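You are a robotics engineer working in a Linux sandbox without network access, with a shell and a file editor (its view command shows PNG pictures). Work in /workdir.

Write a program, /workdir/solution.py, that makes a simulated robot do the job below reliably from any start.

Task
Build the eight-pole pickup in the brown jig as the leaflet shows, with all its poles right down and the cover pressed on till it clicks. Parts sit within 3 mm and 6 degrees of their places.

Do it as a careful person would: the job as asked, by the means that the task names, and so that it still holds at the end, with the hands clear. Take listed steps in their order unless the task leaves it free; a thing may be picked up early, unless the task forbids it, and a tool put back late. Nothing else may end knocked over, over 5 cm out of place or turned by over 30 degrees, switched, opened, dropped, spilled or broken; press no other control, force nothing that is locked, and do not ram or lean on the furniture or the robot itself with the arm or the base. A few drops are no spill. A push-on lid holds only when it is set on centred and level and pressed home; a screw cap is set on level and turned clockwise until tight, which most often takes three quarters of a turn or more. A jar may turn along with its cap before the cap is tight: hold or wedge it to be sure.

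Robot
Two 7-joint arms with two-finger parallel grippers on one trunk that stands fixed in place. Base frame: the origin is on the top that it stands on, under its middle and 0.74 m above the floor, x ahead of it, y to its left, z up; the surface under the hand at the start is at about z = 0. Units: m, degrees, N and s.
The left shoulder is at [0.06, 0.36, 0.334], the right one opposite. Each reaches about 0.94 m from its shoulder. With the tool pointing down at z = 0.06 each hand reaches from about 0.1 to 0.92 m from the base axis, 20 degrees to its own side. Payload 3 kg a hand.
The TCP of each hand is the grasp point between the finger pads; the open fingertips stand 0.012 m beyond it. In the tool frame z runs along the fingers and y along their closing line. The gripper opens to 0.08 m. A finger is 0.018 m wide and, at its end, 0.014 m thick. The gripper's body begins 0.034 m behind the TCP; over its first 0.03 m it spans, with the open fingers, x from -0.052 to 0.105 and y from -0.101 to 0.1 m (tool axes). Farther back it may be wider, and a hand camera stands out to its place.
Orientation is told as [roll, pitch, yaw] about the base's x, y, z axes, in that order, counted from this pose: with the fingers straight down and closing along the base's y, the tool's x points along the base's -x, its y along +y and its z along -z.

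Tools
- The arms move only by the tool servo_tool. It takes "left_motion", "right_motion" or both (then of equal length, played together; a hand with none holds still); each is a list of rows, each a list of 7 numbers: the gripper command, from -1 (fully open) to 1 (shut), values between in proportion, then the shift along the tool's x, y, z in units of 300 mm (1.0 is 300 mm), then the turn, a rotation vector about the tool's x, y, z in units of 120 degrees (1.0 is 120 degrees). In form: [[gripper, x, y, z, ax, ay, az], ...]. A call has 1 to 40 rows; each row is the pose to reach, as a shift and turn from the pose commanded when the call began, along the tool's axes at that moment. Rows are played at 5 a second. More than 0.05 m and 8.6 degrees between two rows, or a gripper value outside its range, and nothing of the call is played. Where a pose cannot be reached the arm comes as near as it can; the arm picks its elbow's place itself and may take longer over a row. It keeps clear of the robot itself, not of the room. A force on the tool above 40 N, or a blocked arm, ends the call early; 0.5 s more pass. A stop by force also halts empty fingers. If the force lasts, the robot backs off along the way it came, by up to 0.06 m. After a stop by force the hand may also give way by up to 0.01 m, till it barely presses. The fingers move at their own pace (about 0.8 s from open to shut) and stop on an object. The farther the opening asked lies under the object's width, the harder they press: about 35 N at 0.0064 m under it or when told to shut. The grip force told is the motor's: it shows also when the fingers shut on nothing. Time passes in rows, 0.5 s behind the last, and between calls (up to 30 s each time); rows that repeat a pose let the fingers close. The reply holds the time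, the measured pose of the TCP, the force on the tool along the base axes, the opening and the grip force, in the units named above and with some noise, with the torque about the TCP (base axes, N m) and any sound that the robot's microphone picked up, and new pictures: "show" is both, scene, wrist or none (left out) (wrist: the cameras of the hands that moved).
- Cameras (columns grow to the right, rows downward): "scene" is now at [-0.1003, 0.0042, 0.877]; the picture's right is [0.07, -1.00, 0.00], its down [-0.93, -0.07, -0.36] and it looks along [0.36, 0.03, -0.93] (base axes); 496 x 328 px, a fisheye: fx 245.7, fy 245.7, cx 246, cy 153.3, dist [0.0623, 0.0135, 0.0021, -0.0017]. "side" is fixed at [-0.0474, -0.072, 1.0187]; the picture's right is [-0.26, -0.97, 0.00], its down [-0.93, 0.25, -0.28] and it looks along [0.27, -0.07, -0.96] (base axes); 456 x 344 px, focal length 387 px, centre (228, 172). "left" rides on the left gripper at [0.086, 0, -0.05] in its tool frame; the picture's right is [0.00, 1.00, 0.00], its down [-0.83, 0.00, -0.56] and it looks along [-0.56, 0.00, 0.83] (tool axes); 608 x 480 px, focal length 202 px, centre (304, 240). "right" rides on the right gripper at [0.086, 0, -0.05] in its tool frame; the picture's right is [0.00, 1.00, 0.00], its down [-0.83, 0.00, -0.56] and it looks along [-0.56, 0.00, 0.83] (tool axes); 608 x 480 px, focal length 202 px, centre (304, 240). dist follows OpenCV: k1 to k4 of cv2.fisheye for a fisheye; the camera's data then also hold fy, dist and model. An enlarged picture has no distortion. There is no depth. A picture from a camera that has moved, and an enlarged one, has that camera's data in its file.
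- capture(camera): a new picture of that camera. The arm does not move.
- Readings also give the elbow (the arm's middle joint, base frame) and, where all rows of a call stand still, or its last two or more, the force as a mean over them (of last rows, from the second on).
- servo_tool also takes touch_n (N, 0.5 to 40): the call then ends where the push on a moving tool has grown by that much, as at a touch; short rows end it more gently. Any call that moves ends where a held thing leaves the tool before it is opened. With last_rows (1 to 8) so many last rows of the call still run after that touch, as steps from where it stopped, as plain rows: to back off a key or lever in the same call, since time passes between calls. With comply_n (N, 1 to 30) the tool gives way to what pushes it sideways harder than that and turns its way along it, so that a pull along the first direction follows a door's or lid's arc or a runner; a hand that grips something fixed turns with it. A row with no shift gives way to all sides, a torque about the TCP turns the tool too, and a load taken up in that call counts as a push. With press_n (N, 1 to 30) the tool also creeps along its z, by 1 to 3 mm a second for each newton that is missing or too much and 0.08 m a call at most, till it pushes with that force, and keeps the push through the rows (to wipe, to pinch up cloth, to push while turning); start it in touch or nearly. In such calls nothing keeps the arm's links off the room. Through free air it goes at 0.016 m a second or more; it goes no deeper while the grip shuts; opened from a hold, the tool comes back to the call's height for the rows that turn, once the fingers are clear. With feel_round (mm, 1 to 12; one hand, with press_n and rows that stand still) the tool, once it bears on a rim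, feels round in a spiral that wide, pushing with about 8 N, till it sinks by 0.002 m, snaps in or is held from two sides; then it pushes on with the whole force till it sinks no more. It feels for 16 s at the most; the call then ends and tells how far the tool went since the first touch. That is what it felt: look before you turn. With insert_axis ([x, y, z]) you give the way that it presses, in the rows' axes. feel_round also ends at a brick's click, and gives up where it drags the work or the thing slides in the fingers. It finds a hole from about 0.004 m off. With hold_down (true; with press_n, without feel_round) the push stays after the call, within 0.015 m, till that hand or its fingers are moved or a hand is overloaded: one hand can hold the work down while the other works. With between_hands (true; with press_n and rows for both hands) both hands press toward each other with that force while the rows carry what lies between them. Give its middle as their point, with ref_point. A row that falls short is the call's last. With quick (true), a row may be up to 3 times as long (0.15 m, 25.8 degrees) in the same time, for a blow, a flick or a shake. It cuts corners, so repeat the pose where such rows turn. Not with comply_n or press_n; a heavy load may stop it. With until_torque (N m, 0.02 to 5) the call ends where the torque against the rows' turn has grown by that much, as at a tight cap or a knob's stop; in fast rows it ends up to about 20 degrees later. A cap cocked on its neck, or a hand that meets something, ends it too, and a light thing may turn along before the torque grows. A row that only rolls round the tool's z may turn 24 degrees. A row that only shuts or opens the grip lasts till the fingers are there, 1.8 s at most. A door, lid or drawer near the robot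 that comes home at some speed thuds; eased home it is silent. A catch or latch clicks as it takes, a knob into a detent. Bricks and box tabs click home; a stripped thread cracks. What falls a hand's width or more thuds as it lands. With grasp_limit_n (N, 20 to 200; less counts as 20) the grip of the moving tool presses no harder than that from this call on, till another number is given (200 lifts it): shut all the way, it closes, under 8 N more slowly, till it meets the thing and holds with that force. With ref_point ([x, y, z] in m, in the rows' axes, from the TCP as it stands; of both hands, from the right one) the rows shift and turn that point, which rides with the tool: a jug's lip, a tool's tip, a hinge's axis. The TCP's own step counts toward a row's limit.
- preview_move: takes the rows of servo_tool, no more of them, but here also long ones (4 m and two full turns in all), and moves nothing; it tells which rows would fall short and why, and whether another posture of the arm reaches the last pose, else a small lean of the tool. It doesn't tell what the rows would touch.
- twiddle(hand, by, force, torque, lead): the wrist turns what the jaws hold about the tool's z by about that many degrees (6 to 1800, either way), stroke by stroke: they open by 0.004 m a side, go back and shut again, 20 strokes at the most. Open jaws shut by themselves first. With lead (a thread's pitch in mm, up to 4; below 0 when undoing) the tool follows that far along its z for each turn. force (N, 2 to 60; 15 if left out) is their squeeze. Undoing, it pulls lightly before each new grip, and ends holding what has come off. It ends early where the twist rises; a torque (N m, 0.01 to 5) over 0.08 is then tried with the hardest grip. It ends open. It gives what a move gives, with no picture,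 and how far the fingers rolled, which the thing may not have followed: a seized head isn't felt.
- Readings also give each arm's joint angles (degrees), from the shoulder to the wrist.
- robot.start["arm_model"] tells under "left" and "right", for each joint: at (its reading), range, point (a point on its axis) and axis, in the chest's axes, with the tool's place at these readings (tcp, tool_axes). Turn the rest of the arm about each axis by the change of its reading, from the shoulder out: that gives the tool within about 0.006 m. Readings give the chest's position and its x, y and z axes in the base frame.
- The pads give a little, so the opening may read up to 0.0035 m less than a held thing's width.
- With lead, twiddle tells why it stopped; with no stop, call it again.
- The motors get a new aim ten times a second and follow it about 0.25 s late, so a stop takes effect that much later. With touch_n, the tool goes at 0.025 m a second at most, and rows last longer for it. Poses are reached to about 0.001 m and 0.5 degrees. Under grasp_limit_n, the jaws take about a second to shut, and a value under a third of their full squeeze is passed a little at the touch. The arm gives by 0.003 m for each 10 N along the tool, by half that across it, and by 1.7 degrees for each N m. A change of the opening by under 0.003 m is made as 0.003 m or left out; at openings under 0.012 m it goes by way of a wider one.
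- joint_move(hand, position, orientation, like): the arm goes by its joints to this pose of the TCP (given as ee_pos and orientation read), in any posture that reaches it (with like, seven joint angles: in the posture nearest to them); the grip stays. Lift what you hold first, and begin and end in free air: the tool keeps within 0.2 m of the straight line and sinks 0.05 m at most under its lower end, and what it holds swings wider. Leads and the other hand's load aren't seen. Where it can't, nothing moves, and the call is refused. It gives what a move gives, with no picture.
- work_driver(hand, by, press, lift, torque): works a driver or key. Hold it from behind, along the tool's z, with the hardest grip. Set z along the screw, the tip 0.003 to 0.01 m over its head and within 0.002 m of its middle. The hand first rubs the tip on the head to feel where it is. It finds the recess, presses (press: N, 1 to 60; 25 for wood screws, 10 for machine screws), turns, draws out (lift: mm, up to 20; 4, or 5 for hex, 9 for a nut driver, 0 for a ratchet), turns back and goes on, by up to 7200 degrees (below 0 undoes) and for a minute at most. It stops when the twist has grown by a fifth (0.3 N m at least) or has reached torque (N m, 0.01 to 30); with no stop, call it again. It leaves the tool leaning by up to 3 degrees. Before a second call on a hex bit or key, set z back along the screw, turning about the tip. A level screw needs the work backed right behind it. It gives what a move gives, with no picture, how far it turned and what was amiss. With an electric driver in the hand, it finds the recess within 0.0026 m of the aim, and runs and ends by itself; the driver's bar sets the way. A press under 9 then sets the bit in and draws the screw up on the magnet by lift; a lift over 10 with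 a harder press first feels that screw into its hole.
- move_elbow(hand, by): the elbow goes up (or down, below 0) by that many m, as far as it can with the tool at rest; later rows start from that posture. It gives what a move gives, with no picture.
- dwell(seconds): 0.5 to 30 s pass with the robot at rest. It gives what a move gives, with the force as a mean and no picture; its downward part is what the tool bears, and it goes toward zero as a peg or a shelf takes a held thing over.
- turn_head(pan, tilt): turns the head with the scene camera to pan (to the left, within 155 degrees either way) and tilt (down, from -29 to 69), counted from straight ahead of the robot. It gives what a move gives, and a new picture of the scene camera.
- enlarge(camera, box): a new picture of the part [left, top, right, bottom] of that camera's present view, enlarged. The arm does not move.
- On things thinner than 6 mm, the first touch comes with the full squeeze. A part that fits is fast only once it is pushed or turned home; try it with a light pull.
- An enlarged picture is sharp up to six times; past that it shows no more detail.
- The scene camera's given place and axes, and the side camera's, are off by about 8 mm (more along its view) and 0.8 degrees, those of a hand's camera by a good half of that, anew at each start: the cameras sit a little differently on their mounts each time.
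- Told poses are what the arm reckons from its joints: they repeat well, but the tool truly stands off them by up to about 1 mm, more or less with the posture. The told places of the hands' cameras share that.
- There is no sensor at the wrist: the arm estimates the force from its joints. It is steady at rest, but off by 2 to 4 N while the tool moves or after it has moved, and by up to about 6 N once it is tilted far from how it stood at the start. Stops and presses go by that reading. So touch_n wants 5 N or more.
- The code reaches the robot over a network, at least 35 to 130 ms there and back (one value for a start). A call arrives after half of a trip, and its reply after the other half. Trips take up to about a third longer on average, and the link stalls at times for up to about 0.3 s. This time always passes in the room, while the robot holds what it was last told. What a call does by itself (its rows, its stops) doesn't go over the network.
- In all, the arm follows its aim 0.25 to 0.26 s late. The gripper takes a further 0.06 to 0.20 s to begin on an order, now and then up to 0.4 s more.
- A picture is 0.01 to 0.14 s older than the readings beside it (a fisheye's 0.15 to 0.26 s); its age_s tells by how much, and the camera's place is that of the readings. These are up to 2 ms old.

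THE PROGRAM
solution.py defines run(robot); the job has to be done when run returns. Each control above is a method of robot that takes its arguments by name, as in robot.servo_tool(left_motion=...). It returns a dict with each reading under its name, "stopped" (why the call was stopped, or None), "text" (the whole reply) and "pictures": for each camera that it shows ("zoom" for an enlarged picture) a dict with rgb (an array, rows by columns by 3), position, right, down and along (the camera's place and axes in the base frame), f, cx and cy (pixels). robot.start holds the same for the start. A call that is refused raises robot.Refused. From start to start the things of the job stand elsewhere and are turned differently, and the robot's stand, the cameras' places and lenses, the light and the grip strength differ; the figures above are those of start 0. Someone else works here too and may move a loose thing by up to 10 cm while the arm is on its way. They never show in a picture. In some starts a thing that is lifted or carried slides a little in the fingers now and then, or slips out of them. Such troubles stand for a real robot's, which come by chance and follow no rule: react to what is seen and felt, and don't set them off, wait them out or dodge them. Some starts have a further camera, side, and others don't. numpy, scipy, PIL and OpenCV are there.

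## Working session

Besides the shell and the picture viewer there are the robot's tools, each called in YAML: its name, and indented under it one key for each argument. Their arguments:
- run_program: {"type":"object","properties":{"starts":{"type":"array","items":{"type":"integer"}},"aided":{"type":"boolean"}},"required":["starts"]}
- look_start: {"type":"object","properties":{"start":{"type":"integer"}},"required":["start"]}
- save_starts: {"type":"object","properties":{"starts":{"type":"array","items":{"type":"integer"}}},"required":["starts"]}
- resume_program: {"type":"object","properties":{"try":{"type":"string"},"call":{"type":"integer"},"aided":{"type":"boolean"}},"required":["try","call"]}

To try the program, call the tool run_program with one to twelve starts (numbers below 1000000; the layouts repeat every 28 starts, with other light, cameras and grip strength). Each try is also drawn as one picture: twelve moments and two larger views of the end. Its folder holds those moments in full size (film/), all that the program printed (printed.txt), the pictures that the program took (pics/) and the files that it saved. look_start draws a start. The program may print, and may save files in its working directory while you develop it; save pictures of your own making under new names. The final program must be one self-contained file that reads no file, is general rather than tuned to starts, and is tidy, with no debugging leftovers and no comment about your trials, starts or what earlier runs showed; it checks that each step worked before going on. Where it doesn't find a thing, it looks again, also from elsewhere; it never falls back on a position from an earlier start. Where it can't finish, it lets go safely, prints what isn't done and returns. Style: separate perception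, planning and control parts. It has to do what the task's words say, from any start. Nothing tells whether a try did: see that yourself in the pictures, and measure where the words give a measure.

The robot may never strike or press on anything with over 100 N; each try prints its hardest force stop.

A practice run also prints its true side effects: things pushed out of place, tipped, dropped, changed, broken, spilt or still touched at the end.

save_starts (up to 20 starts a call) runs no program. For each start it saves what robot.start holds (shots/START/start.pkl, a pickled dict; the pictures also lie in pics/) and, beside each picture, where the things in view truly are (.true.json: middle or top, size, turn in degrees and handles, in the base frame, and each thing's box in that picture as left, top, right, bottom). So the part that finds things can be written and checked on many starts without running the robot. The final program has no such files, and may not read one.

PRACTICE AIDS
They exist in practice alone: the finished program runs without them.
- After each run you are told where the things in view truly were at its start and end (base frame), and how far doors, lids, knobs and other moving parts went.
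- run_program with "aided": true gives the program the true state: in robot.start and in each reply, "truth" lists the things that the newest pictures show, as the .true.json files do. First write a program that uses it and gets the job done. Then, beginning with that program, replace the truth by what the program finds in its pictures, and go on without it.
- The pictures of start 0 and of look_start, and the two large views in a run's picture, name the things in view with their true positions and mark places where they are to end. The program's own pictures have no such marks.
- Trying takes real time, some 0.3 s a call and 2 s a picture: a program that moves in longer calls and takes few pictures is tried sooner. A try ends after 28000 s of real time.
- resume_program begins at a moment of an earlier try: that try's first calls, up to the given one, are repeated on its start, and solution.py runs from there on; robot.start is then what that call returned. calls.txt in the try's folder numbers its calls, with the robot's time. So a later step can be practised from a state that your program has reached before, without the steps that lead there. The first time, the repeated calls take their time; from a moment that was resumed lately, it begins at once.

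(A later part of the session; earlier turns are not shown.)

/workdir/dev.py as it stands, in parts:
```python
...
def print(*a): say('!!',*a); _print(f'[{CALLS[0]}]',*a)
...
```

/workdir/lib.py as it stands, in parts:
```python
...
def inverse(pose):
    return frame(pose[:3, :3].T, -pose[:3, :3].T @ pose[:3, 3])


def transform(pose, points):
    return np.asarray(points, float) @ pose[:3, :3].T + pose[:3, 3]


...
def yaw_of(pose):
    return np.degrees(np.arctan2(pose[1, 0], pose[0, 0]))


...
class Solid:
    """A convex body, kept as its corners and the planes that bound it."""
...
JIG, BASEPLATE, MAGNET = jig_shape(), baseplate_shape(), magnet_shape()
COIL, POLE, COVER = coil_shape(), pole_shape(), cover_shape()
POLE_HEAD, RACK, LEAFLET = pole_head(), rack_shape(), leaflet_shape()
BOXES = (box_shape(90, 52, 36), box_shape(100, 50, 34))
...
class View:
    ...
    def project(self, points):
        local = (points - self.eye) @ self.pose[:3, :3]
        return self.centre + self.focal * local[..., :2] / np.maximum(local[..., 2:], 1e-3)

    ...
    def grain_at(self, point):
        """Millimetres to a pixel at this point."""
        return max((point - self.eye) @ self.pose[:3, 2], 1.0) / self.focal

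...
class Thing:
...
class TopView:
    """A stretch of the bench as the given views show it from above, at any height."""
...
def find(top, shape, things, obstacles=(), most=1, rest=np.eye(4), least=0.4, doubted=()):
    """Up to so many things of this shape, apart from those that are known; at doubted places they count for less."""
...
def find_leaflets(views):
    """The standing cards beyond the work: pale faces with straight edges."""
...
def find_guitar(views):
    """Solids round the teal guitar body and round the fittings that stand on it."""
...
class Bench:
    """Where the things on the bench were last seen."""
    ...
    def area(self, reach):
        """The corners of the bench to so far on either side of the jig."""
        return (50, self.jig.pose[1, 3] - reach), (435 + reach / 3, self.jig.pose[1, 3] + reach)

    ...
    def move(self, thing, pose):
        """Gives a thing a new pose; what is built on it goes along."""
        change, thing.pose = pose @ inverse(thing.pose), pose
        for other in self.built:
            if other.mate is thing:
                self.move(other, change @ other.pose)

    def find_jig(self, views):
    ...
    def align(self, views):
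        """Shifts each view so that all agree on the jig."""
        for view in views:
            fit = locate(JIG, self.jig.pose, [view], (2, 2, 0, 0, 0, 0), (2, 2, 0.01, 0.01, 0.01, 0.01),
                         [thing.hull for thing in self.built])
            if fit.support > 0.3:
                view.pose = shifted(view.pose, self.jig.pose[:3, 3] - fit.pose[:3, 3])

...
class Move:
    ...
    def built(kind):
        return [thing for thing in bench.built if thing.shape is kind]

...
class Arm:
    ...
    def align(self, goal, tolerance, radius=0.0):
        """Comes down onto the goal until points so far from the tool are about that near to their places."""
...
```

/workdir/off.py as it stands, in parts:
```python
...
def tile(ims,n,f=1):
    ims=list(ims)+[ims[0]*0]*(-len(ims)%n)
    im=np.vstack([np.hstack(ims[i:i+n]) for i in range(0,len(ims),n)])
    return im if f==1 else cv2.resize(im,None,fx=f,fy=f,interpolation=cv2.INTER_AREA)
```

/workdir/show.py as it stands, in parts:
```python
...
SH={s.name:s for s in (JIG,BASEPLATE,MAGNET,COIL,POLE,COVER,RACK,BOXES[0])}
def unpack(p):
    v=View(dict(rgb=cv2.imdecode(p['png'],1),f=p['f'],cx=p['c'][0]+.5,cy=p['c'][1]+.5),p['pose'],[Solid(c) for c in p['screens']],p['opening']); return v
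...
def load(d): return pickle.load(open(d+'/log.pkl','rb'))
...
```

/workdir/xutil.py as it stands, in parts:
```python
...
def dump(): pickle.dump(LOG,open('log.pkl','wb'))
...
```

run_program:
  starts: [28,29,34,35,36,37,38,39,44,46]
  aided: true

```text
start 28: the program ran to its end; ended at 269 s after 221 calls; force stops 0; side effects: none; picture: runs/021_start28/film.png
truly, at the start (base frame, m): brass baseplate middle [0.246, -0.26, 0.009], turned 130.0 degrees; flat ceramic magnet middle [0.143, -0.117, 0.003], turned -122.0 degrees; wound copper coil middle [0.225, -0.043, 0.006], turned 2.0 degrees; wound copper coil middle [0.111, -0.219, 0.006], turned 71.0 degrees; steel pole piece middle [0.341, -0.415, 0.012], turned -29.0 degrees; steel pole piece middle [0.435, -0.035, 0.012], turned -109.0 degrees; steel pole piece middle [0.454, -0.104, 0.012], turned 95.0 degrees; steel pole piece middle [0.281, -0.369, 0.012], turned 123.0 degrees; steel pole piece middle [0.346, -0.313, 0.012], turned 35.0 degrees; steel pole piece middle [0.389, -0.189, 0.012], turned -40.0 degrees; cream pickup cover middle [0.34, -0.066, 0.008], turned -6.0 degrees; pickup leaflet middle [0.581, -0.15, 0.133], turned -90.0 degrees; boxed tuner set middle [0.3, -0.575, 0.017], turned -90.0 degrees; carton leaflet middle [0.504, -0.72, 0.133], turned -90.0 degrees; boxed pickup middle [0.225, -0.46, 0.018], turned 0.0 degrees; boxed knob set middle [0.3, -0.7, 0.015], turned -90.0 degrees
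truly, at the end (base frame, m): brass baseplate middle [0.264, -0.241, 0.018], turned 108.0 degrees; flat ceramic magnet middle [0.276, -0.181, 0.021], turned -101.0 degrees; wound copper coil middle [0.225, -0.043, 0.006], turned 2.0 degrees; wound copper coil middle [0.053, -0.138, 0.006], turned 72.0 degrees; steel pole piece middle [0.337, -0.301, 0.005], turned 1.0 degrees; steel pole piece middle [0.407, -0.149, 0.012], turned 99.0 degrees; steel pole piece middle [0.281, -0.369, 0.012], turned 123.0 degrees; steel pole piece middle [0.236, -0.106, 0.012], turned -135.0 degrees; steel pole piece middle [0.346, -0.313, 0.012], turned 35.0 degrees; steel pole piece middle [0.163, -0.116, 0.005], turned -33.0 degrees; steel pole piece middle [0.389, -0.189, 0.012], turned -40.0 degrees; cream pickup cover middle [0.339, -0.107, 0.015], turned -12.0 degrees; brown shipping carton back top flap middle [0.204, -0.78, 0.011], turned to 0.0 degrees (shut 90.0, open 0.0); boxed bridge middle [0.3, -0.82, 0.014], turned -90.0 degrees; boxed knob set middle [0.3, -0.7, 0.015], turned -90.0 degrees; pickup leaflet middle [0.581, -0.15, 0.133], turned -90.0 degrees
truly, parts that move: brown shipping carton left top flap turns from 90 (shut) to 0 (open) degrees: 0 at the start, 0 to 0 on the way, 0 at the end; brown shipping carton back top flap turns from 90 (shut) to 0 (open) degrees: 0 at the start, 0 to 0 on the way, 0 at the end; brown shipping carton left wall turns from 90 (shut) to 0 (open) degrees: 2 at the start, 2 to 2 on the way, 2 at the end; brown shipping carton left bottom flap turns from 90 (shut) to 0 (open) degrees: 0 at the start, 0 to 0 on the way, 0 at the end
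[46] stage 0
[160] skip the coil is not where it was
real 577 calls 221

start 29: the program ran to its end; ended at 272 s after 263 calls; force stops 0; side effects: none; picture: runs/021_start29/film.png
truly, at the start (base frame, m): brass baseplate middle [0.159, -0.109, 0.009], turned -99.0 degrees; flat ceramic magnet middle [0.278, -0.283, 0.003], turned -4.0 degrees; wound copper coil middle [0.208, -0.312, 0.006], turned 83.0 degrees; wound copper coil middle [0.452, -0.091, 0.006], turned -78.0 degrees; steel pole piece middle [0.446, -0.021, 0.012], turned -106.0 degrees; steel pole piece middle [0.408, -0.404, 0.012], turned 10.0 degrees; steel pole piece middle [0.372, -0.166, 0.012], turned -8.0 degrees; steel pole piece middle [0.298, -0.382, 0.012], turned -10.0 degrees; steel pole piece middle [0.381, -0.195, 0.012], turned -68.0 degrees; steel pole piece middle [0.373, -0.234, 0.012], turned 77.0 degrees; cream pickup cover middle [0.329, -0.071, 0.008], turned -120.0 degrees; pickup leaflet middle [0.59, -0.14, 0.133], turned -91.0 degrees; boxed tuner set middle [0.3, -0.575, 0.017], turned -90.0 degrees; carton leaflet middle [0.504, -0.72, 0.133], turned -90.0 degrees; boxed pickup middle [0.225, -0.46, 0.018], turned 0.0 degrees; boxed knob set middle [0.3, -0.7, 0.015], turned -90.0 degrees
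truly, at the end (base frame, m): brass baseplate middle [0.325, -0.196, 0.023], turned -90.0 degrees; flat ceramic magnet middle [0.325, -0.196, 0.019], turned 89.0 degrees; wound copper coil middle [0.313, -0.196, 0.028], turned 90.0 degrees; wound copper coil middle [0.452, -0.091, 0.006], turned -78.0 degrees; steel pole piece middle [0.157, -0.274, 0.012], turned 66.0 degrees; steel pole piece middle [0.39, -0.143, 0.005], turned -87.0 degrees; steel pole piece middle [0.408, -0.404, 0.012], turned 10.0 degrees; steel pole piece middle [0.305, -0.327, 0.012], turned -13.0 degrees; steel pole piece middle [0.382, -0.189, 0.005], turned -90.0 degrees; steel pole piece middle [0.373, -0.234, 0.012], turned 77.0 degrees; steel pole piece middle [0.182, -0.213, 0.012], turned -31.0 degrees; cream pickup cover middle [0.325, -0.126, 0.025], turned -103.0 degrees; brown shipping carton back top flap middle [0.204, -0.78, 0.011], turned to 0.0 degrees (shut 90.0, open 0.0); boxed bridge middle [0.3, -0.82, 0.014], turned -90.0 degrees; boxed knob set middle [0.3, -0.7, 0.015], turned -90.0 degrees; brown shipping carton back wall middle [0.115, -0.78, 0.011], turned to 178.0 degrees (shut 90.0, open 0.0)
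truly, parts that move: brown shipping carton left top flap turns from 90 (shut) to 0 (open) degrees: 0 at the start, 0 to 0 on the way, 0 at the end; brown shipping carton back top flap turns from 90 (shut) to 0 (open) degrees: 0 at the start, 0 to 0 on the way, 0 at the end; brown shipping carton back wall turns from 90 (shut) to 0 (open) degrees: 178 at the start, 178 to 178 on the way, 178 at the end
[46] stage 3
real 562 calls 262

start 34: the program ran to its end; ended at 323 s after 295 calls; force stops 0; side effects: none; picture: runs/021_start34/film.png
truly, at the start (base frame, m): brass baseplate middle [0.159, -0.086, 0.009], turned -174.0 degrees; flat ceramic magnet middle [0.17, -0.178, 0.003], turned -62.0 degrees; wound copper coil middle [0.274, -0.325, 0.006], turned -19.0 degrees; wound copper coil middle [0.449, -0.083, 0.006], turned -109.0 degrees; steel pole piece middle [0.39, -0.348, 0.012], turned 167.0 degrees; steel pole piece middle [0.458, -0.359, 0.012], turned -32.0 degrees; steel pole piece middle [0.375, -0.169, 0.012], turned 34.0 degrees; cream pickup cover middle [0.353, -0.075, 0.008], turned -4.0 degrees; pickup leaflet middle [0.593, -0.162, 0.133], turned -90.0 degrees; hardware leaflet middle [0.614, 0.38, 0.133], turned -90.0 degrees; teal guitar body middle [0.346, 0.221, 0.035], turned -90.0 degrees; carton leaflet middle [0.504, -0.72, 0.133], turned -90.0 degrees; boxed tuner set middle [0.3, -0.575, 0.017], turned -90.0 degrees; boxed pickup middle [0.225, -0.46, 0.018], turned 0.0 degrees
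truly, at the end (base frame, m): brass baseplate middle [0.326, -0.196, 0.023], turned 90.0 degrees; flat ceramic magnet middle [0.326, -0.196, 0.019], turned -90.0 degrees; wound copper coil middle [0.313, -0.196, 0.028], turned -90.0 degrees; wound copper coil middle [0.449, -0.083, 0.006], turned -109.0 degrees; steel pole piece middle [0.39, -0.348, 0.012], turned 167.0 degrees; steel pole piece middle [0.09, -0.222, 0.012], turned 119.0 degrees; steel pole piece middle [0.375, -0.279, 0.005], turned 100.0 degrees; steel pole piece middle [0.142, -0.033, 0.012], turned 53.0 degrees; steel pole piece middle [0.227, -0.222, 0.012], turned 70.0 degrees; cream pickup cover middle [0.34, -0.159, 0.033], turned -34.0 degrees; brown shipping carton back top flap middle [0.204, -0.78, 0.011], turned to 0.0 degrees (shut 90.0, open 0.0); boxed bridge middle [0.3, -0.82, 0.014], turned -90.0 degrees; teal guitar body middle [0.346, 0.221, 0.035], turned -90.0 degrees; pickup leaflet middle [0.593, -0.162, 0.133], turned -90.0 degrees; boxed knob set middle [0.3, -0.7, 0.015], turned -90.0 degrees; brown shipping carton back wall middle [0.115, -0.78, 0.011], turned to 178.0 degrees (shut 90.0, open 0.0)
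truly, parts that move: brown shipping carton back top flap turns from 90 (shut) to 0 (open) degrees: 0 at the start, 0 to 0 on the way, 0 at the end; brown shipping carton left top flap turns from 90 (shut) to 0 (open) degrees: 0 at the start, 0 to 0 on the way, 0 at the end; brown shipping carton back wall turns from 90 (shut) to 0 (open) degrees: 178 at the start, 178 to 178 on the way, 178 at the end
[46] stage 3
[73] skip the magnet is not where it was
real 671 calls 295

start 35: the program ran to its end; ended at 391 s after 352 calls; force stops 0; side effects: none; picture: runs/021_start35/film.png
truly, at the start (base frame, m): brass baseplate middle [0.242, -0.317, 0.009], turned 42.0 degrees; flat ceramic magnet middle [0.154, -0.155, 0.003], turned -85.0 degrees; wound copper coil middle [0.21, -0.167, 0.006], turned -94.0 degrees; wound copper coil middle [0.442, -0.13, 0.006], turned -73.0 degrees; steel pole piece middle [0.358, -0.272, 0.012], turned -64.0 degrees; steel pole piece middle [0.373, -0.355, 0.012], turned 17.0 degrees; steel pole piece middle [0.372, -0.307, 0.012], turned 47.0 degrees; steel pole piece middle [0.463, -0.351, 0.012], turned -39.0 degrees; steel pole piece middle [0.454, -0.017, 0.012], turned 127.0 degrees; steel pole piece middle [0.375, -0.409, 0.012], turned 103.0 degrees; cream pickup cover middle [0.253, -0.055, 0.008], turned -15.0 degrees; pickup leaflet middle [0.594, -0.146, 0.133], turned -88.0 degrees; boxed tuner set middle [0.3, -0.575, 0.017], turned -90.0 degrees; carton leaflet middle [0.504, -0.72, 0.133], turned -90.0 degrees; boxed knob set middle [0.3, -0.7, 0.015], turned -90.0 degrees; boxed pickup middle [0.225, -0.46, 0.018], turned 0.0 degrees
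truly, at the end (base frame, m): brass baseplate middle [0.325, -0.196, 0.023], turned 90.0 degrees; flat ceramic magnet middle [0.325, -0.196, 0.019], turned -89.0 degrees; wound copper coil middle [0.314, -0.196, 0.028], turned -90.0 degrees; wound copper coil middle [0.337, -0.196, 0.028], turned -90.0 degrees; steel pole piece middle [0.359, -0.28, 0.005], turned 178.0 degrees; steel pole piece middle [0.373, -0.355, 0.012], turned 17.0 degrees; steel pole piece middle [0.322, -0.277, 0.005], turned -3.0 degrees; steel pole piece middle [0.463, -0.351, 0.012], turned -39.0 degrees; steel pole piece middle [0.454, -0.017, 0.012], turned 127.0 degrees; steel pole piece middle [0.272, -0.176, 0.005], turned -91.0 degrees; steel pole piece middle [0.337, -0.289, 0.005], turned 2.0 degrees; steel pole piece middle [0.247, -0.19, 0.005], turned -93.0 degrees; cream pickup cover middle [0.3, -0.147, 0.028], turned -47.0 degrees; brown shipping carton back top flap middle [0.204, -0.78, 0.011], turned to 0.0 degrees (shut 90.0, open 0.0); pickup leaflet middle [0.594, -0.146, 0.133], turned -88.0 degrees; boxed bridge middle [0.3, -0.82, 0.014], turned -90.0 degrees
truly, parts that move: brown shipping carton left top flap turns from 90 (shut) to 0 (open) degrees: 0 at the start, 0 to 0 on the way, 0 at the end; brown shipping carton back top flap turns from 90 (shut) to 0 (open) degrees: 0 at the start, 0 to 0 on the way, 0 at the end
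[46] stage 4
[121] skip the coil is not where it was
real 766 calls 352

start 36: the program ran to its end; ended at 255 s after 210 calls; force stops 0; side effects: none; picture: runs/021_start36/film.png
truly, at the start (base frame, m): brass baseplate middle [0.111, -0.163, 0.009], turned 62.0 degrees; flat ceramic magnet middle [0.142, -0.267, 0.003], turned 73.0 degrees; wound copper coil middle [0.216, -0.273, 0.006], turned -136.0 degrees; wound copper coil middle [0.326, -0.366, 0.006], turned -150.0 degrees; steel pole piece middle [0.445, -0.029, 0.012], turned 164.0 degrees; steel pole piece middle [0.419, -0.096, 0.012], turned -2.0 degrees; steel pole piece middle [0.284, -0.273, 0.012], turned -159.0 degrees; steel pole piece middle [0.401, -0.152, 0.012], turned -73.0 degrees; steel pole piece middle [0.269, -0.199, 0.012], turned 39.0 degrees; steel pole piece middle [0.408, -0.125, 0.012], turned -96.0 degrees; cream pickup cover middle [0.336, -0.061, 0.008], turned -4.0 degrees; pickup leaflet middle [0.581, -0.196, 0.133], turned -89.0 degrees; carton leaflet middle [0.504, -0.72, 0.133], turned -90.0 degrees; boxed tuner set middle [0.3, -0.575, 0.017], turned -90.0 degrees; teal guitar body middle [0.346, 0.221, 0.035], turned -90.0 degrees; boxed pickup middle [0.225, -0.46, 0.018], turned 0.0 degrees
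truly, at the end (base frame, m): brass baseplate middle [0.198, -0.167, 0.009], turned 69.0 degrees; flat ceramic magnet middle [0.142, -0.267, 0.003], turned 73.0 degrees; wound copper coil middle [0.216, -0.273, 0.006], turned -136.0 degrees; wound copper coil middle [0.332, -0.255, 0.022], turned -158.0 degrees; steel pole piece middle [0.177, -0.001, 0.012], turned -13.0 degrees; steel pole piece middle [0.389, -0.146, 0.005], turned -89.0 degrees; steel pole piece middle [0.284, -0.273, 0.012], turned -159.0 degrees; steel pole piece middle [0.269, -0.199, 0.012], turned 39.0 degrees; steel pole piece middle [0.251, -0.095, 0.005], turned -125.0 degrees; steel pole piece middle [0.408, -0.125, 0.012], turned -96.0 degrees; cream pickup cover middle [0.338, -0.187, 0.024], turned 19.0 degrees; brown shipping carton back top flap middle [0.204, -0.78, 0.011], turned to 0.0 degrees (shut 90.0, open 0.0); boxed bridge middle [0.3, -0.82, 0.014], turned -90.0 degrees; boxed knob set middle [0.3, -0.7, 0.015], turned -90.0 degrees; brown shipping carton back wall middle [0.115, -0.78, 0.011], turned to 178.0 degrees (shut 90.0, open 0.0); pickup leaflet middle [0.581, -0.196, 0.133], turned -89.0 degrees
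truly, parts that move: brown shipping carton left top flap turns from 90 (shut) to 0 (open) degrees: 0 at the start, 0 to 0 on the way, 0 at the end; brown shipping carton back top flap turns from 90 (shut) to 0 (open) degrees: 0 at the start, 0 to 0 on the way, 0 at the end; brown shipping carton back wall turns from 90 (shut) to 0 (open) degrees: 178 at the start, 178 to 178 on the way, 178 at the end
[45] stage 0
real 582 calls 210

start 37: the program ran to its end; ended at 302 s after 257 calls; force stops 0; side effects: none; picture: runs/021_start37/film.png
truly, at the start (base frame, m): brass baseplate middle [0.104, -0.187, 0.009], turned -92.0 degrees; flat ceramic magnet middle [0.334, -0.35, 0.003], turned 33.0 degrees; wound copper coil middle [0.231, -0.359, 0.006], turned -59.0 degrees; wound copper coil middle [0.45, -0.106, 0.006], turned -82.0 degrees; steel pole piece middle [0.332, -0.278, 0.012], turned -24.0 degrees; steel pole piece middle [0.279, -0.218, 0.012], turned 146.0 degrees; steel pole piece middle [0.385, -0.211, 0.012], turned -128.0 degrees; steel pole piece middle [0.255, -0.272, 0.012], turned 0.0 degrees; steel pole piece middle [0.386, -0.159, 0.012], turned 89.0 degrees; steel pole piece middle [0.248, -0.242, 0.012], turned -18.0 degrees; cream pickup cover middle [0.364, -0.074, 0.008], turned 42.0 degrees; pickup leaflet middle [0.592, -0.242, 0.133], turned -91.0 degrees; carton leaflet middle [0.504, -0.72, 0.133], turned -90.0 degrees; boxed tuner set middle [0.3, -0.575, 0.017], turned -90.0 degrees; boxed pickup middle [0.225, -0.46, 0.018], turned 0.0 degrees; boxed knob set middle [0.3, -0.7, 0.015], turned -90.0 degrees
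truly, at the end (base frame, m): brass baseplate middle [0.326, -0.195, 0.023], turned -90.0 degrees; flat ceramic magnet middle [0.343, -0.256, 0.017], turned 2.0 degrees; wound copper coil middle [0.27, -0.257, 0.006], turned -73.0 degrees; wound copper coil middle [0.45, -0.106, 0.006], turned -82.0 degrees; steel pole piece middle [0.332, -0.276, 0.012], turned -23.0 degrees; steel pole piece middle [0.327, -0.206, 0.021], turned -84.0 degrees; steel pole piece middle [0.375, -0.193, 0.005], turned -160.0 degrees; steel pole piece middle [0.241, -0.278, 0.005], turned -68.0 degrees; steel pole piece middle [0.278, -0.087, 0.012], turned 68.0 degrees; steel pole piece middle [0.386, -0.159, 0.012], turned 89.0 degrees; steel pole piece middle [0.224, -0.179, 0.005], turned 114.0 degrees; steel pole piece middle [0.196, -0.262, 0.012], turned 45.0 degrees; cream pickup cover middle [0.364, -0.074, 0.008], turned 42.0 degrees; brown shipping carton back top flap middle [0.204, -0.78, 0.011], turned to 0.0 degrees (shut 90.0, open 0.0); boxed bridge middle [0.3, -0.82, 0.014], turned -90.0 degrees; boxed knob set middle [0.3, -0.7, 0.015], turned -90.0 degrees
truly, parts that move: brown shipping carton left top flap turns from 90 (shut) to 0 (open) degrees: 0 at the start, 0 to 0 on the way, 0 at the end; brown shipping carton back top flap turns from 90 (shut) to 0 (open) degrees: 0 at the start, 0 to 0 on the way, 0 at the end; brown shipping carton left wall turns from 90 (shut) to 0 (open) degrees: 2 at the start, 2 to 2 on the way, 2 at the end; brown shipping carton left bottom flap turns from 90 (shut) to 0 (open) degrees: 0 at the start, 0 to 0 on the way, 0 at the end
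[44] stage 1
real 645 calls 254

start 38: the program ran to its end; ended at 262 s after 229 calls; force stops 0; side effects: none; picture: runs/021_start38/film.png
truly, at the start (base frame, m): brass baseplate middle [0.19, -0.087, 0.009], turned 85.0 degrees; flat ceramic magnet middle [0.253, -0.306, 0.003], turned -5.0 degrees; wound copper coil middle [0.187, -0.239, 0.006], turned -148.0 degrees; wound copper coil middle [0.431, -0.106, 0.006], turned -87.0 degrees; steel pole piece middle [0.37, -0.175, 0.012], turned -10.0 degrees; steel pole piece middle [0.376, -0.413, 0.012], turned -69.0 degrees; steel pole piece middle [0.269, -0.222, 0.012], turned -77.0 degrees; steel pole piece middle [0.262, -0.41, 0.012], turned 33.0 degrees; steel pole piece middle [0.259, -0.111, 0.012], turned -44.0 degrees; steel pole piece middle [0.261, -0.364, 0.012], turned 5.0 degrees; cream pickup cover middle [0.352, -0.067, 0.008], turned -1.0 degrees; pickup leaflet middle [0.587, -0.134, 0.133], turned -90.0 degrees; boxed tuner set middle [0.3, -0.575, 0.017], turned -90.0 degrees; carton leaflet middle [0.504, -0.72, 0.133], turned -90.0 degrees; boxed pickup middle [0.225, -0.46, 0.018], turned 0.0 degrees; boxed knob set middle [0.3, -0.7, 0.015], turned -90.0 degrees
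truly, at the end (base frame, m): brass baseplate middle [0.325, -0.196, 0.023], turned 90.0 degrees; flat ceramic magnet middle [0.269, -0.272, 0.003], turned -41.0 degrees; wound copper coil middle [0.233, -0.223, 0.006], turned -165.0 degrees; wound copper coil middle [0.431, -0.106, 0.006], turned -87.0 degrees; steel pole piece middle [0.359, -0.298, 0.005], turned -46.0 degrees; steel pole piece middle [0.256, -0.166, 0.005], turned 54.0 degrees; steel pole piece middle [0.275, -0.244, 0.005], turned 145.0 degrees; steel pole piece middle [0.208, -0.353, 0.012], turned -169.0 degrees; steel pole piece middle [0.262, -0.41, 0.012], turned 33.0 degrees; steel pole piece middle [0.264, -0.144, 0.005], turned 95.0 degrees; steel pole piece middle [0.275, -0.314, 0.005], turned -42.0 degrees; cream pickup cover middle [0.345, -0.139, 0.021], turned -9.0 degrees; brown shipping carton back top flap middle [0.204, -0.78, 0.011], turned to 0.0 degrees (shut 90.0, open 0.0); boxed bridge middle [0.3, -0.82, 0.014], turned -90.0 degrees; boxed knob set middle [0.3, -0.7, 0.015], turned -90.0 degrees; pickup leaflet middle [0.587, -0.134, 0.133], turned -90.0 degrees
truly, parts that move: brown shipping carton left top flap turns from 90 (shut) to 0 (open) degrees: 0 at the start, 0 to 0 on the way, 0 at the end; brown shipping carton front top flap turns from 90 (shut) to 0 (open) degrees: 0 at the start, 0 to 0 on the way, 0 at the end; brown shipping carton back top flap turns from 90 (shut) to 0 (open) degrees: 0 at the start, 0 to 0 on the way, 0 at the end; brown shipping carton back wall turns from 90 (shut) to 0 (open) degrees: 178 at the start, 178 to 178 on the way, 178 at the end; brown shipping carton left wall turns from 90 (shut) to 0 (open) degrees: 2 at the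 start, 2 to 2 on the way, 2 at the end; brown shipping carton left bottom flap turns from 90 (shut) to 0 (open) degrees: 0 at the start, 0 to 0 on the way, 0 at the end
[44] stage 1
[179] skip the pole is not where it was
real 562 calls 229

start 39: the program ran to its end; ended at 445 s after 384 calls; force stops 0; side effects: none; picture: runs/021_start39/film.png
truly, at the start (base frame, m): brass baseplate middle [0.164, -0.102, 0.009], turned -21.0 degrees; flat ceramic magnet middle [0.333, -0.304, 0.003], turned -69.0 degrees; wound copper coil middle [0.241, -0.288, 0.006], turned -137.0 degrees; wound copper coil middle [0.453, -0.065, 0.006], turned -111.0 degrees; steel pole piece middle [0.4, -0.4, 0.012], turned -118.0 degrees; steel pole piece middle [0.382, -0.223, 0.012], turned -86.0 degrees; steel pole piece middle [0.242, -0.363, 0.012], turned 18.0 degrees; steel pole piece middle [0.219, -0.162, 0.012], turned 15.0 degrees; steel pole piece middle [0.234, -0.215, 0.012], turned -25.0 degrees; steel pole piece middle [0.289, -0.118, 0.012], turned 82.0 degrees; steel pole piece middle [0.38, -0.252, 0.012], turned -23.0 degrees; cream pickup cover middle [0.283, -0.055, 0.008], turned -8.0 degrees; pickup leaflet middle [0.596, -0.16, 0.133], turned -90.0 degrees; boxed pickup middle [0.225, -0.46, 0.018], turned 0.0 degrees; boxed tuner set middle [0.3, -0.575, 0.017], turned -90.0 degrees; carton leaflet middle [0.504, -0.72, 0.133], turned -90.0 degrees
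truly, at the end (base frame, m): brass baseplate middle [0.325, -0.196, 0.023], turned -90.0 degrees; flat ceramic magnet middle [0.326, -0.196, 0.019], turned -90.0 degrees; wound copper coil middle [0.313, -0.196, 0.028], turned -90.0 degrees; wound copper coil middle [0.337, -0.196, 0.028], turned -89.0 degrees; steel pole piece middle [0.358, -0.384, 0.005], turned 179.0 degrees; steel pole piece middle [0.28, -0.303, 0.005], turned -39.0 degrees; steel pole piece middle [0.265, -0.196, 0.005], turned 23.0 degrees; steel pole piece middle [0.265, -0.174, 0.005], turned -76.0 degrees; steel pole piece middle [0.404, -0.232, 0.015], turned -83.0 degrees; cream pickup cover middle [0.309, -0.147, 0.032], turned -17.0 degrees; brown shipping carton back top flap middle [0.204, -0.78, 0.011], turned to 0.0 degrees (shut 90.0, open 0.0); boxed bridge middle [0.3, -0.82, 0.014], turned -90.0 degrees; boxed knob set middle [0.3, -0.7, 0.015], turned -90.0 degrees; brown shipping carton back wall middle [0.115, -0.78, 0.011], turned to 178.0 degrees (shut 90.0, open 0.0)
truly, parts that move: brown shipping carton left top flap turns from 90 (shut) to 0 (open) degrees: 0 at the start, 0 to 0 on the way, 0 at the end; brown shipping carton back top flap turns from 90 (shut) to 0 (open) degrees: 0 at the start, 0 to 0 on the way, 0 at the end; brown shipping carton back wall turns from 90 (shut) to 0 (open) degrees: 178 at the start, 178 to 178 on the way, 178 at the end; brown shipping carton front top flap turns from 90 (shut) to 0 (open) degrees: 0 at the start, 0 to 0 on the way, 0 at the end; brown shipping carton left wall turns from 90 (shut) to 0 (open) degrees: 2 at the start, 2 to 2 on the way, 2 at the end
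[46] stage 7
real 784 calls 384

start 44: the program ran to its end; ended at 438 s after 373 calls; force stops 0; side effects: none; picture: runs/021_start44/film.png
truly, at the start (base frame, m): brass baseplate middle [0.204, -0.053, 0.009], turned 32.0 degrees; flat ceramic magnet middle [0.3, -0.396, 0.003], turned -21.0 degrees; wound copper coil middle [0.096, -0.21, 0.006], turned 22.0 degrees; wound copper coil middle [0.375, -0.407, 0.006], turned 106.0 degrees; steel pole piece middle [0.387, -0.298, 0.012], turned -49.0 degrees; steel pole piece middle [0.461, -0.083, 0.012], turned 167.0 degrees; steel pole piece middle [0.374, -0.195, 0.012], turned -25.0 degrees; steel pole piece middle [0.302, -0.304, 0.012], turned -140.0 degrees; steel pole piece middle [0.25, -0.258, 0.012], turned -12.0 degrees; steel pole piece middle [0.219, -0.182, 0.012], turned 118.0 degrees; steel pole piece middle [0.374, -0.131, 0.012], turned -163.0 degrees; steel pole piece middle [0.169, -0.182, 0.012], turned -135.0 degrees; cream pickup cover middle [0.331, -0.06, 0.008], turned -21.0 degrees; pickup leaflet middle [0.582, -0.166, 0.133], turned -90.0 degrees; boxed pickup middle [0.225, -0.46, 0.018], turned 0.0 degrees; boxed tuner set middle [0.3, -0.575, 0.017], turned -90.0 degrees
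truly, at the end (base frame, m): brass baseplate middle [0.325, -0.195, 0.023], turned 90.0 degrees; flat ceramic magnet middle [0.325, -0.196, 0.019], turned 90.0 degrees; wound copper coil middle [0.337, -0.196, 0.028], turned -90.0 degrees; wound copper coil middle [0.313, -0.196, 0.028], turned -90.0 degrees; steel pole piece middle [0.373, -0.267, 0.012], turned -41.0 degrees; steel pole piece middle [0.402, -0.166, 0.005], turned -169.0 degrees; steel pole piece middle [0.324, -0.256, 0.02], turned 36.0 degrees; steel pole piece middle [0.273, -0.235, 0.012], turned -5.0 degrees; steel pole piece middle [0.312, -0.205, 0.028], turned 118.0 degrees; steel pole piece middle [0.238, -0.165, 0.005], turned -118.0 degrees; cream pickup cover middle [0.324, -0.133, 0.03], turned -36.0 degrees; pickup leaflet middle [0.582, -0.166, 0.133], turned -90.0 degrees; brown shipping carton back top flap middle [0.204, -0.78, 0.011], turned to 0.0 degrees (shut 90.0, open 0.0); boxed bridge middle [0.3, -0.82, 0.014], turned -90.0 degrees; teal guitar body middle [0.346, 0.221, 0.035], turned -90.0 degrees; boxed knob set middle [0.3, -0.7, 0.015], turned -90.0 degrees
truly, parts that move: brown shipping carton back top flap turns from 90 (shut) to 0 (open) degrees: 0 at the start, 0 to 0 on the way, 0 at the end; brown shipping carton left top flap turns from 90 (shut) to 0 (open) degrees: 0 at the start, 0 to 0 on the way, 0 at the end; brown shipping carton left wall turns from 90 (shut) to 0 (open) degrees: 2 at the start, 2 to 2 on the way, 2 at the end; brown shipping carton left bottom flap turns from 90 (shut) to 0 (open) degrees: 0 at the start, 0 to 0 on the way, 0 at the end; brown shipping carton back wall turns from 90 (shut) to 0 (open) degrees: 178 at the start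, 178 to 178 on the way, 178 at the end; brown shipping carton front top flap turns from 90 (shut) to 0 (open) degrees: 0 at the start, 0 to 0 on the way, 0 at the end
[45] stage 7
[107] skip no coil is found where it can be taken
real 818 calls 373

start 46: the program ran to its end; ended at 259 s after 228 calls; force stops 0; side effects: none; picture: runs/021_start46/film.png
truly, at the start (base frame, m): brass baseplate middle [0.231, -0.081, 0.009], turned -103.0 degrees; flat ceramic magnet middle [0.23, -0.356, 0.003], turned 7.0 degrees; wound copper coil middle [0.253, -0.255, 0.006], turned 135.0 degrees; wound copper coil middle [0.414, -0.061, 0.006], turned 96.0 degrees; steel pole piece middle [0.33, -0.281, 0.012], turned -111.0 degrees; steel pole piece middle [0.278, -0.181, 0.012], turned -112.0 degrees; steel pole piece middle [0.236, -0.342, 0.012], turned 145.0 degrees; steel pole piece middle [0.4, -0.156, 0.012], turned 141.0 degrees; cream pickup cover middle [0.333, -0.092, 0.008], turned 4.0 degrees; pickup leaflet middle [0.59, -0.237, 0.133], turned -89.0 degrees; carton leaflet middle [0.504, -0.72, 0.133], turned -90.0 degrees; boxed tuner set middle [0.3, -0.575, 0.017], turned -90.0 degrees; boxed knob set middle [0.3, -0.7, 0.015], turned -90.0 degrees; boxed pickup middle [0.225, -0.46, 0.018], turned 0.0 degrees; brown shipping carton left top flap middle [0.2, -0.6, 0.008], turned to 0.0 degrees (shut 90.0, open 0.0); brown shipping carton front top flap middle [0.204, -0.63, 0.002], turned to 0.0 degrees (shut 90.0, open 0.0)
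truly, at the end (base frame, m): brass baseplate middle [0.326, -0.195, 0.023], turned -90.0 degrees; flat ceramic magnet middle [0.325, -0.196, 0.019], turned 90.0 degrees; wound copper coil middle [0.27, -0.251, 0.006], turned 90.0 degrees; wound copper coil middle [0.414, -0.061, 0.006], turned 96.0 degrees; steel pole piece middle [0.304, -0.014, 0.012], turned 145.0 degrees; steel pole piece middle [0.375, -0.22, 0.011], turned -85.0 degrees; steel pole piece middle [0.254, -0.188, 0.005], turned -103.0 degrees; steel pole piece middle [0.198, -0.324, 0.012], turned 170.0 degrees; steel pole piece middle [0.278, -0.181, 0.012], turned -112.0 degrees; steel pole piece middle [0.236, -0.342, 0.012], turned 145.0 degrees; steel pole piece middle [0.263, -0.153, 0.005], turned -91.0 degrees; steel pole piece middle [0.337, -0.193, 0.028], turned 136.0 degrees; cream pickup cover middle [0.333, -0.092, 0.008], turned 4.0 degrees; brown shipping carton back top flap middle [0.204, -0.78, 0.011], turned to 0.0 degrees (shut 90.0, open 0.0); boxed bridge middle [0.3, -0.82, 0.014], turned -90.0 degrees; boxed knob set middle [0.3, -0.7, 0.015], turned -90.0 degrees
truly, parts that move: brown shipping carton left top flap turns from 90 (shut) to 0 (open) degrees: 0 at the start, 0 to 0 on the way, 0 at the end; brown shipping carton front top flap turns from 90 (shut) to 0 (open) degrees: 0 at the start, 0 to 0 on the way, 0 at the end; brown shipping carton back top flap turns from 90 (shut) to 0 (open) degrees: 0 at the start, 0 to 0 on the way, 0 at the end; brown shipping carton left wall turns from 90 (shut) to 0 (open) degrees: 2 at the start, 2 to 2 on the way, 2 at the end
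[45] stage 2
real 567 calls 228
```

```bash
cd /workdir && cat > ds.py <<'E'
import glob,json
from show import *
KEY=dict(brass=BASEPLATE,flat=MAGNET,wound=COIL,steel=POLE,cream=COVER)
def scenes():
    """(name, survey entry, truth list) of surveys after drops"""
    out=[]
    for d in sorted(glob.glob('runs/021_start*')):
        E=[e for e in load(d) if e['tag']=='survey' and 'truth' in e]
        for k,e in enumerate(E[-2:]):
            T=[]
            for t in e['truth']:
                s=KEY.get(t['name'].split()[0])
                if s: T.append(dict(shape=s,c=np.array(t['centre'])*1e3,yaw=t['yaw'],tilt=t.get('tilt',0),foot=t.get('foot_top_z',[0])[0]*1e3))
            out.append((d[10+4:]+'ab'[k],e,T))
    return out
def bench_of(e):
    b=Bench(); b.jig=Thing(JIG,e['jig']); b.built=[Thing(SH[n],p) for n,p in e['built']]
    for t in b.built:
        if t.shape is POLE: t.mate=min((c for c in b.built if c.shape is COIL),key=lambda c:abs(transform(inverse(c.pose),t.place)[1]))
        else: t.mate=b.jig if t.shape is BASEPLATE else b.built[0]
    return b
if __name__=='__main__':
    for n,e,T in scenes():
        b=bench_of(e)
        if n[-1]=='b': print(n,len(b.built),' '.join(f"{t['shape'].name[:3]}({t['c'][0]:.0f},{t['c'][1]:.0f},{t['c'][2]:.0f})t{t['tilt']}" for t in T if (t['tilt']>2 or t['c'][2]>t['shape'].size[2]/2+2) and all(np.linalg.norm(x.place-t['c'])>4 for x in b.built)))
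E
python ds.py; grep -h "skip no coil" -B3 runs/021_start44/trace.txt | cut -c1-400
```

```text
28b 0 bas(264,-241,18)t15 mag(276,-181,21)t6 pol(337,-301,5)t90 pol(163,-116,5)t90 cov(339,-107,15)t16
29b 3 pol(390,-143,5)t90 pol(382,-189,5)t90 cov(325,-126,25)t21
34b 3 pol(338,-171,28)t0 pol(375,-279,5)t90 pol(394,-179,5)t90 pol(373,-216,12)t139 cov(340,-159,33)t20
35b 4 pol(359,-280,5)t90 pol(322,-277,5)t90 pol(272,-176,5)t90 pol(337,-289,5)t90 pol(247,-190,5)t90 cov(300,-147,28)t26
36b 0 coi(332,-255,22)t9 pol(335,-176,19)t90 pol(389,-146,5)t90 pol(373,-191,5)t90 pol(251,-95,5)t90 cov(338,-187,24)t5
37b 1 mag(343,-256,17)t180 pol(327,-206,21)t90 pol(375,-193,5)t90 pol(241,-278,5)t90 pol(224,-179,5)t90
38b 1 pol(359,-298,5)t90 pol(256,-166,5)t90 pol(275,-244,5)t90 pol(264,-144,5)t90 pol(275,-314,5)t90 cov(345,-139,21)t22
39b 7 pol(358,-384,5)t90 pol(280,-303,5)t90 pol(265,-196,5)t90 pol(265,-174,5)t90 pol(404,-232,15)t90 cov(309,-147,32)t23
44b 7 pol(402,-166,5)t90 pol(324,-256,20)t99 pol(238,-165,5)t90 cov(324,-133,30)t31
46b 2 pol(375,-220,11)t133 pol(254,-188,5)t90 pol(263,-153,5)t90 pol(337,-193,28)t0
[107]   seated_fit coil sup 0.55 n 287 moved [-0.32  0.07  0.09 -0.34  0.11 -0.15] f 500
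[107] SITS coil True rel [-0.26  0.07  0.  ]
[107] MOVE coil None
[107] !! skip no coil is found where it can be taken
```

```bash
cd /workdir && cat > t_v.py <<'E'
from ds import *
ims=[];cl=[]
for n,e,T in scenes():
    if n[-1]!='a': continue
    V=[unpack(p) for p in e['close']]
    for t in T:
        if t['shape'] is POLE and 20<t['tilt']<160:
            v=min(V,key=lambda v:np.linalg.norm((v.eye-t['c'])[:2])); u=v.project(t['c'][None])[0]; r=22/v.grain_at(t['c'])
            M=np.array([[50/r,0,50-u[0]*50/r],[0,50/r,50-u[1]*50/r]]); ims.append(cv2.warpAffine(v.rgb,M,(100,100),flags=cv2.INTER_CUBIC)[:,:,::-1].copy())
for d in sorted(glob.glob('runs/021_start*')):
    for e in load(d):
        if e['tag']=='visit' and 'pole' in e['truth']['name']: cl.append(cv2.resize(unpack(e['views'][0]).rgb[:,64:544,::-1],(100,100),interpolation=cv2.INTER_AREA))
print(len(ims),len(cl)); pad=lambda l:l+[np.zeros((100,100,3),'u1')]*(-len(l)%12)
cv2.imwrite('v/a.png',off.tile(pad(ims)+pad(cl),12))
E
python t_v.py
```

```text
33 36
```

View /workdir/v/a.png

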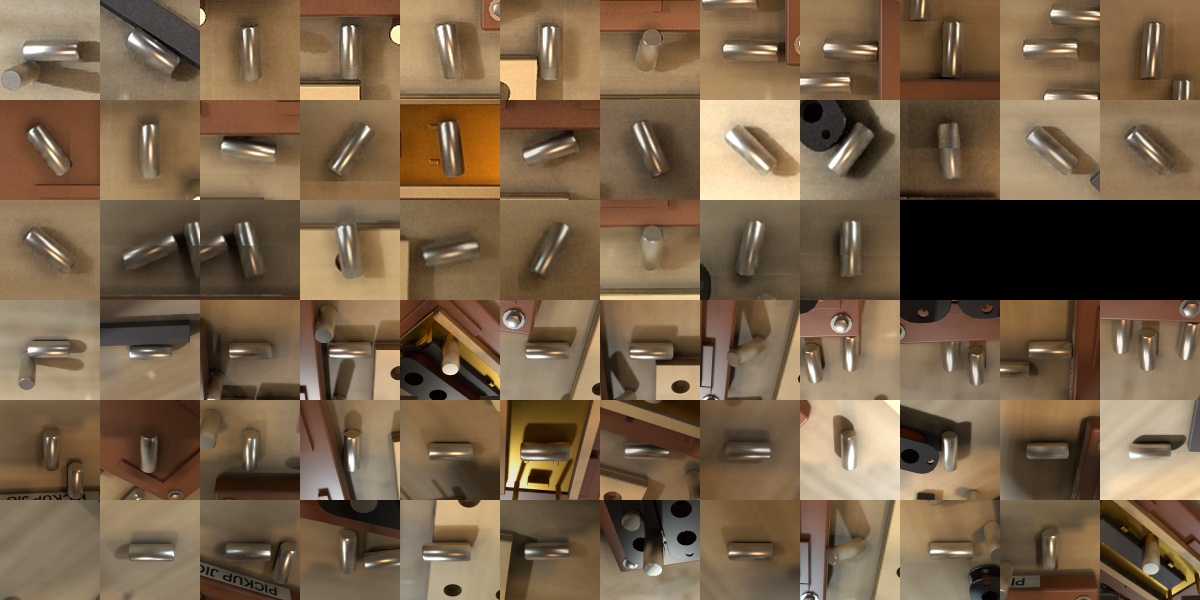

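```bash
cd /workdir && cat > t_cache.py <<'E'
# benches (fixtures, loose things at rest) for the drop scenes
from ds import *
import lay
S=scenes()
for n,i in (('22',1),('23',2),('25',2)):
    e=[e for e in load(f'runs/020_start{n}') if e['tag']=='survey'][i]
    p={'22':(382,-205,5,-73),'23':(221,-277,5,145),'25':(391,-162,5,101)}[n]
    S.append((n+'r',e,[dict(shape=POLE,c=np.array(p[:3],float),yaw=p[3],tilt=90,foot=0)]+[dict(shape=SH[m],c=Thing(SH[m],q).place,yaw=yaw_of(q),tilt=0,foot=0) for m,q in e['loose'] if m=='cover']))
for n,s,p in (('14',COIL,(329,-463,21,-55)),('21',BASEPLATE,(253,-234,20,-89))):
    e=[e for e in load(f'runs/020_start{n}') if e['tag']=='survey'][-1]
    S.append((n+'r',e,[dict(shape=s,c=np.array(p[:3],float),yaw=p[3],tilt=10,foot=0)]+[dict(shape=SH[m],c=Thing(SH[m],q).place,yaw=yaw_of(q),tilt=0,foot=0) for m,q in e['loose'] if SH[m] is not s]))
out=[]
for n,e,T in S:
    b=bench_of(e); V=[unpack(p) for p in e['close']]; W=[unpack(p) for p in e['wide']]; b.find_jig(V); b.align(V)
    top=TopView(V,*b.area(450),2.0)
    for shape in (RACK,*BOXES): b.fixtures+=find(top,shape,b.things,least=.33)
    out.append(dict(n=n,e=e,poses=[v.pose for v in V],jig=b.jig.pose,fix=[((RACK,*BOXES).index(t.shape),t.pose) for t in b.fixtures],leaf=[t.pose for t in find_leaflets(W)],guitar=[s.corners for s in find_guitar(W)],T=[{**t,'shape':t['shape'].name} for t in T]))
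    print(n,len(b.fixtures),end='; ',flush=True)
pickle.dump(out,open('drops.pkl','wb'))
E
cat >> ds.py <<'E'
def cached(sel=None):
    for c in pickle.load(open('drops.pkl','rb')):
        if sel and not any(s in c['n'] for s in sel): continue
        b=bench_of(c['e']); b.move(b.jig,c['jig']); V=[unpack(p) for p in c['e']['close']]
        for v,p in zip(V,c['poses']): v.pose=p
        b.fixtures=[Thing((RACK,*BOXES)[k],p) for k,p in c['fix']]; b.leaflets=[Thing(LEAFLET,p) for p in c['leaf']]; b.guitar=[Solid(x) for x in c['guitar']]
        yield c['n'],b,V,[{**t,'shape':SH[t['shape']]} for t in c['T']]
E
OMP_NUM_THREADS=1 python t_cache.py
```

```text
28a 3; 28b 3; 29a 3; 29b 3; 34a 3; 34b 3; 35a 3; 35b 3; 36a 3; 36b 3; 37a 3; 37b 3; 38a 3; 38b 3; 39a 3; 39b 3; 44a 3; 44b 3; 46a 3; 46b 3; 22r 3; 23r 3; 25r 3; 14r 3; 21r 3; 
```

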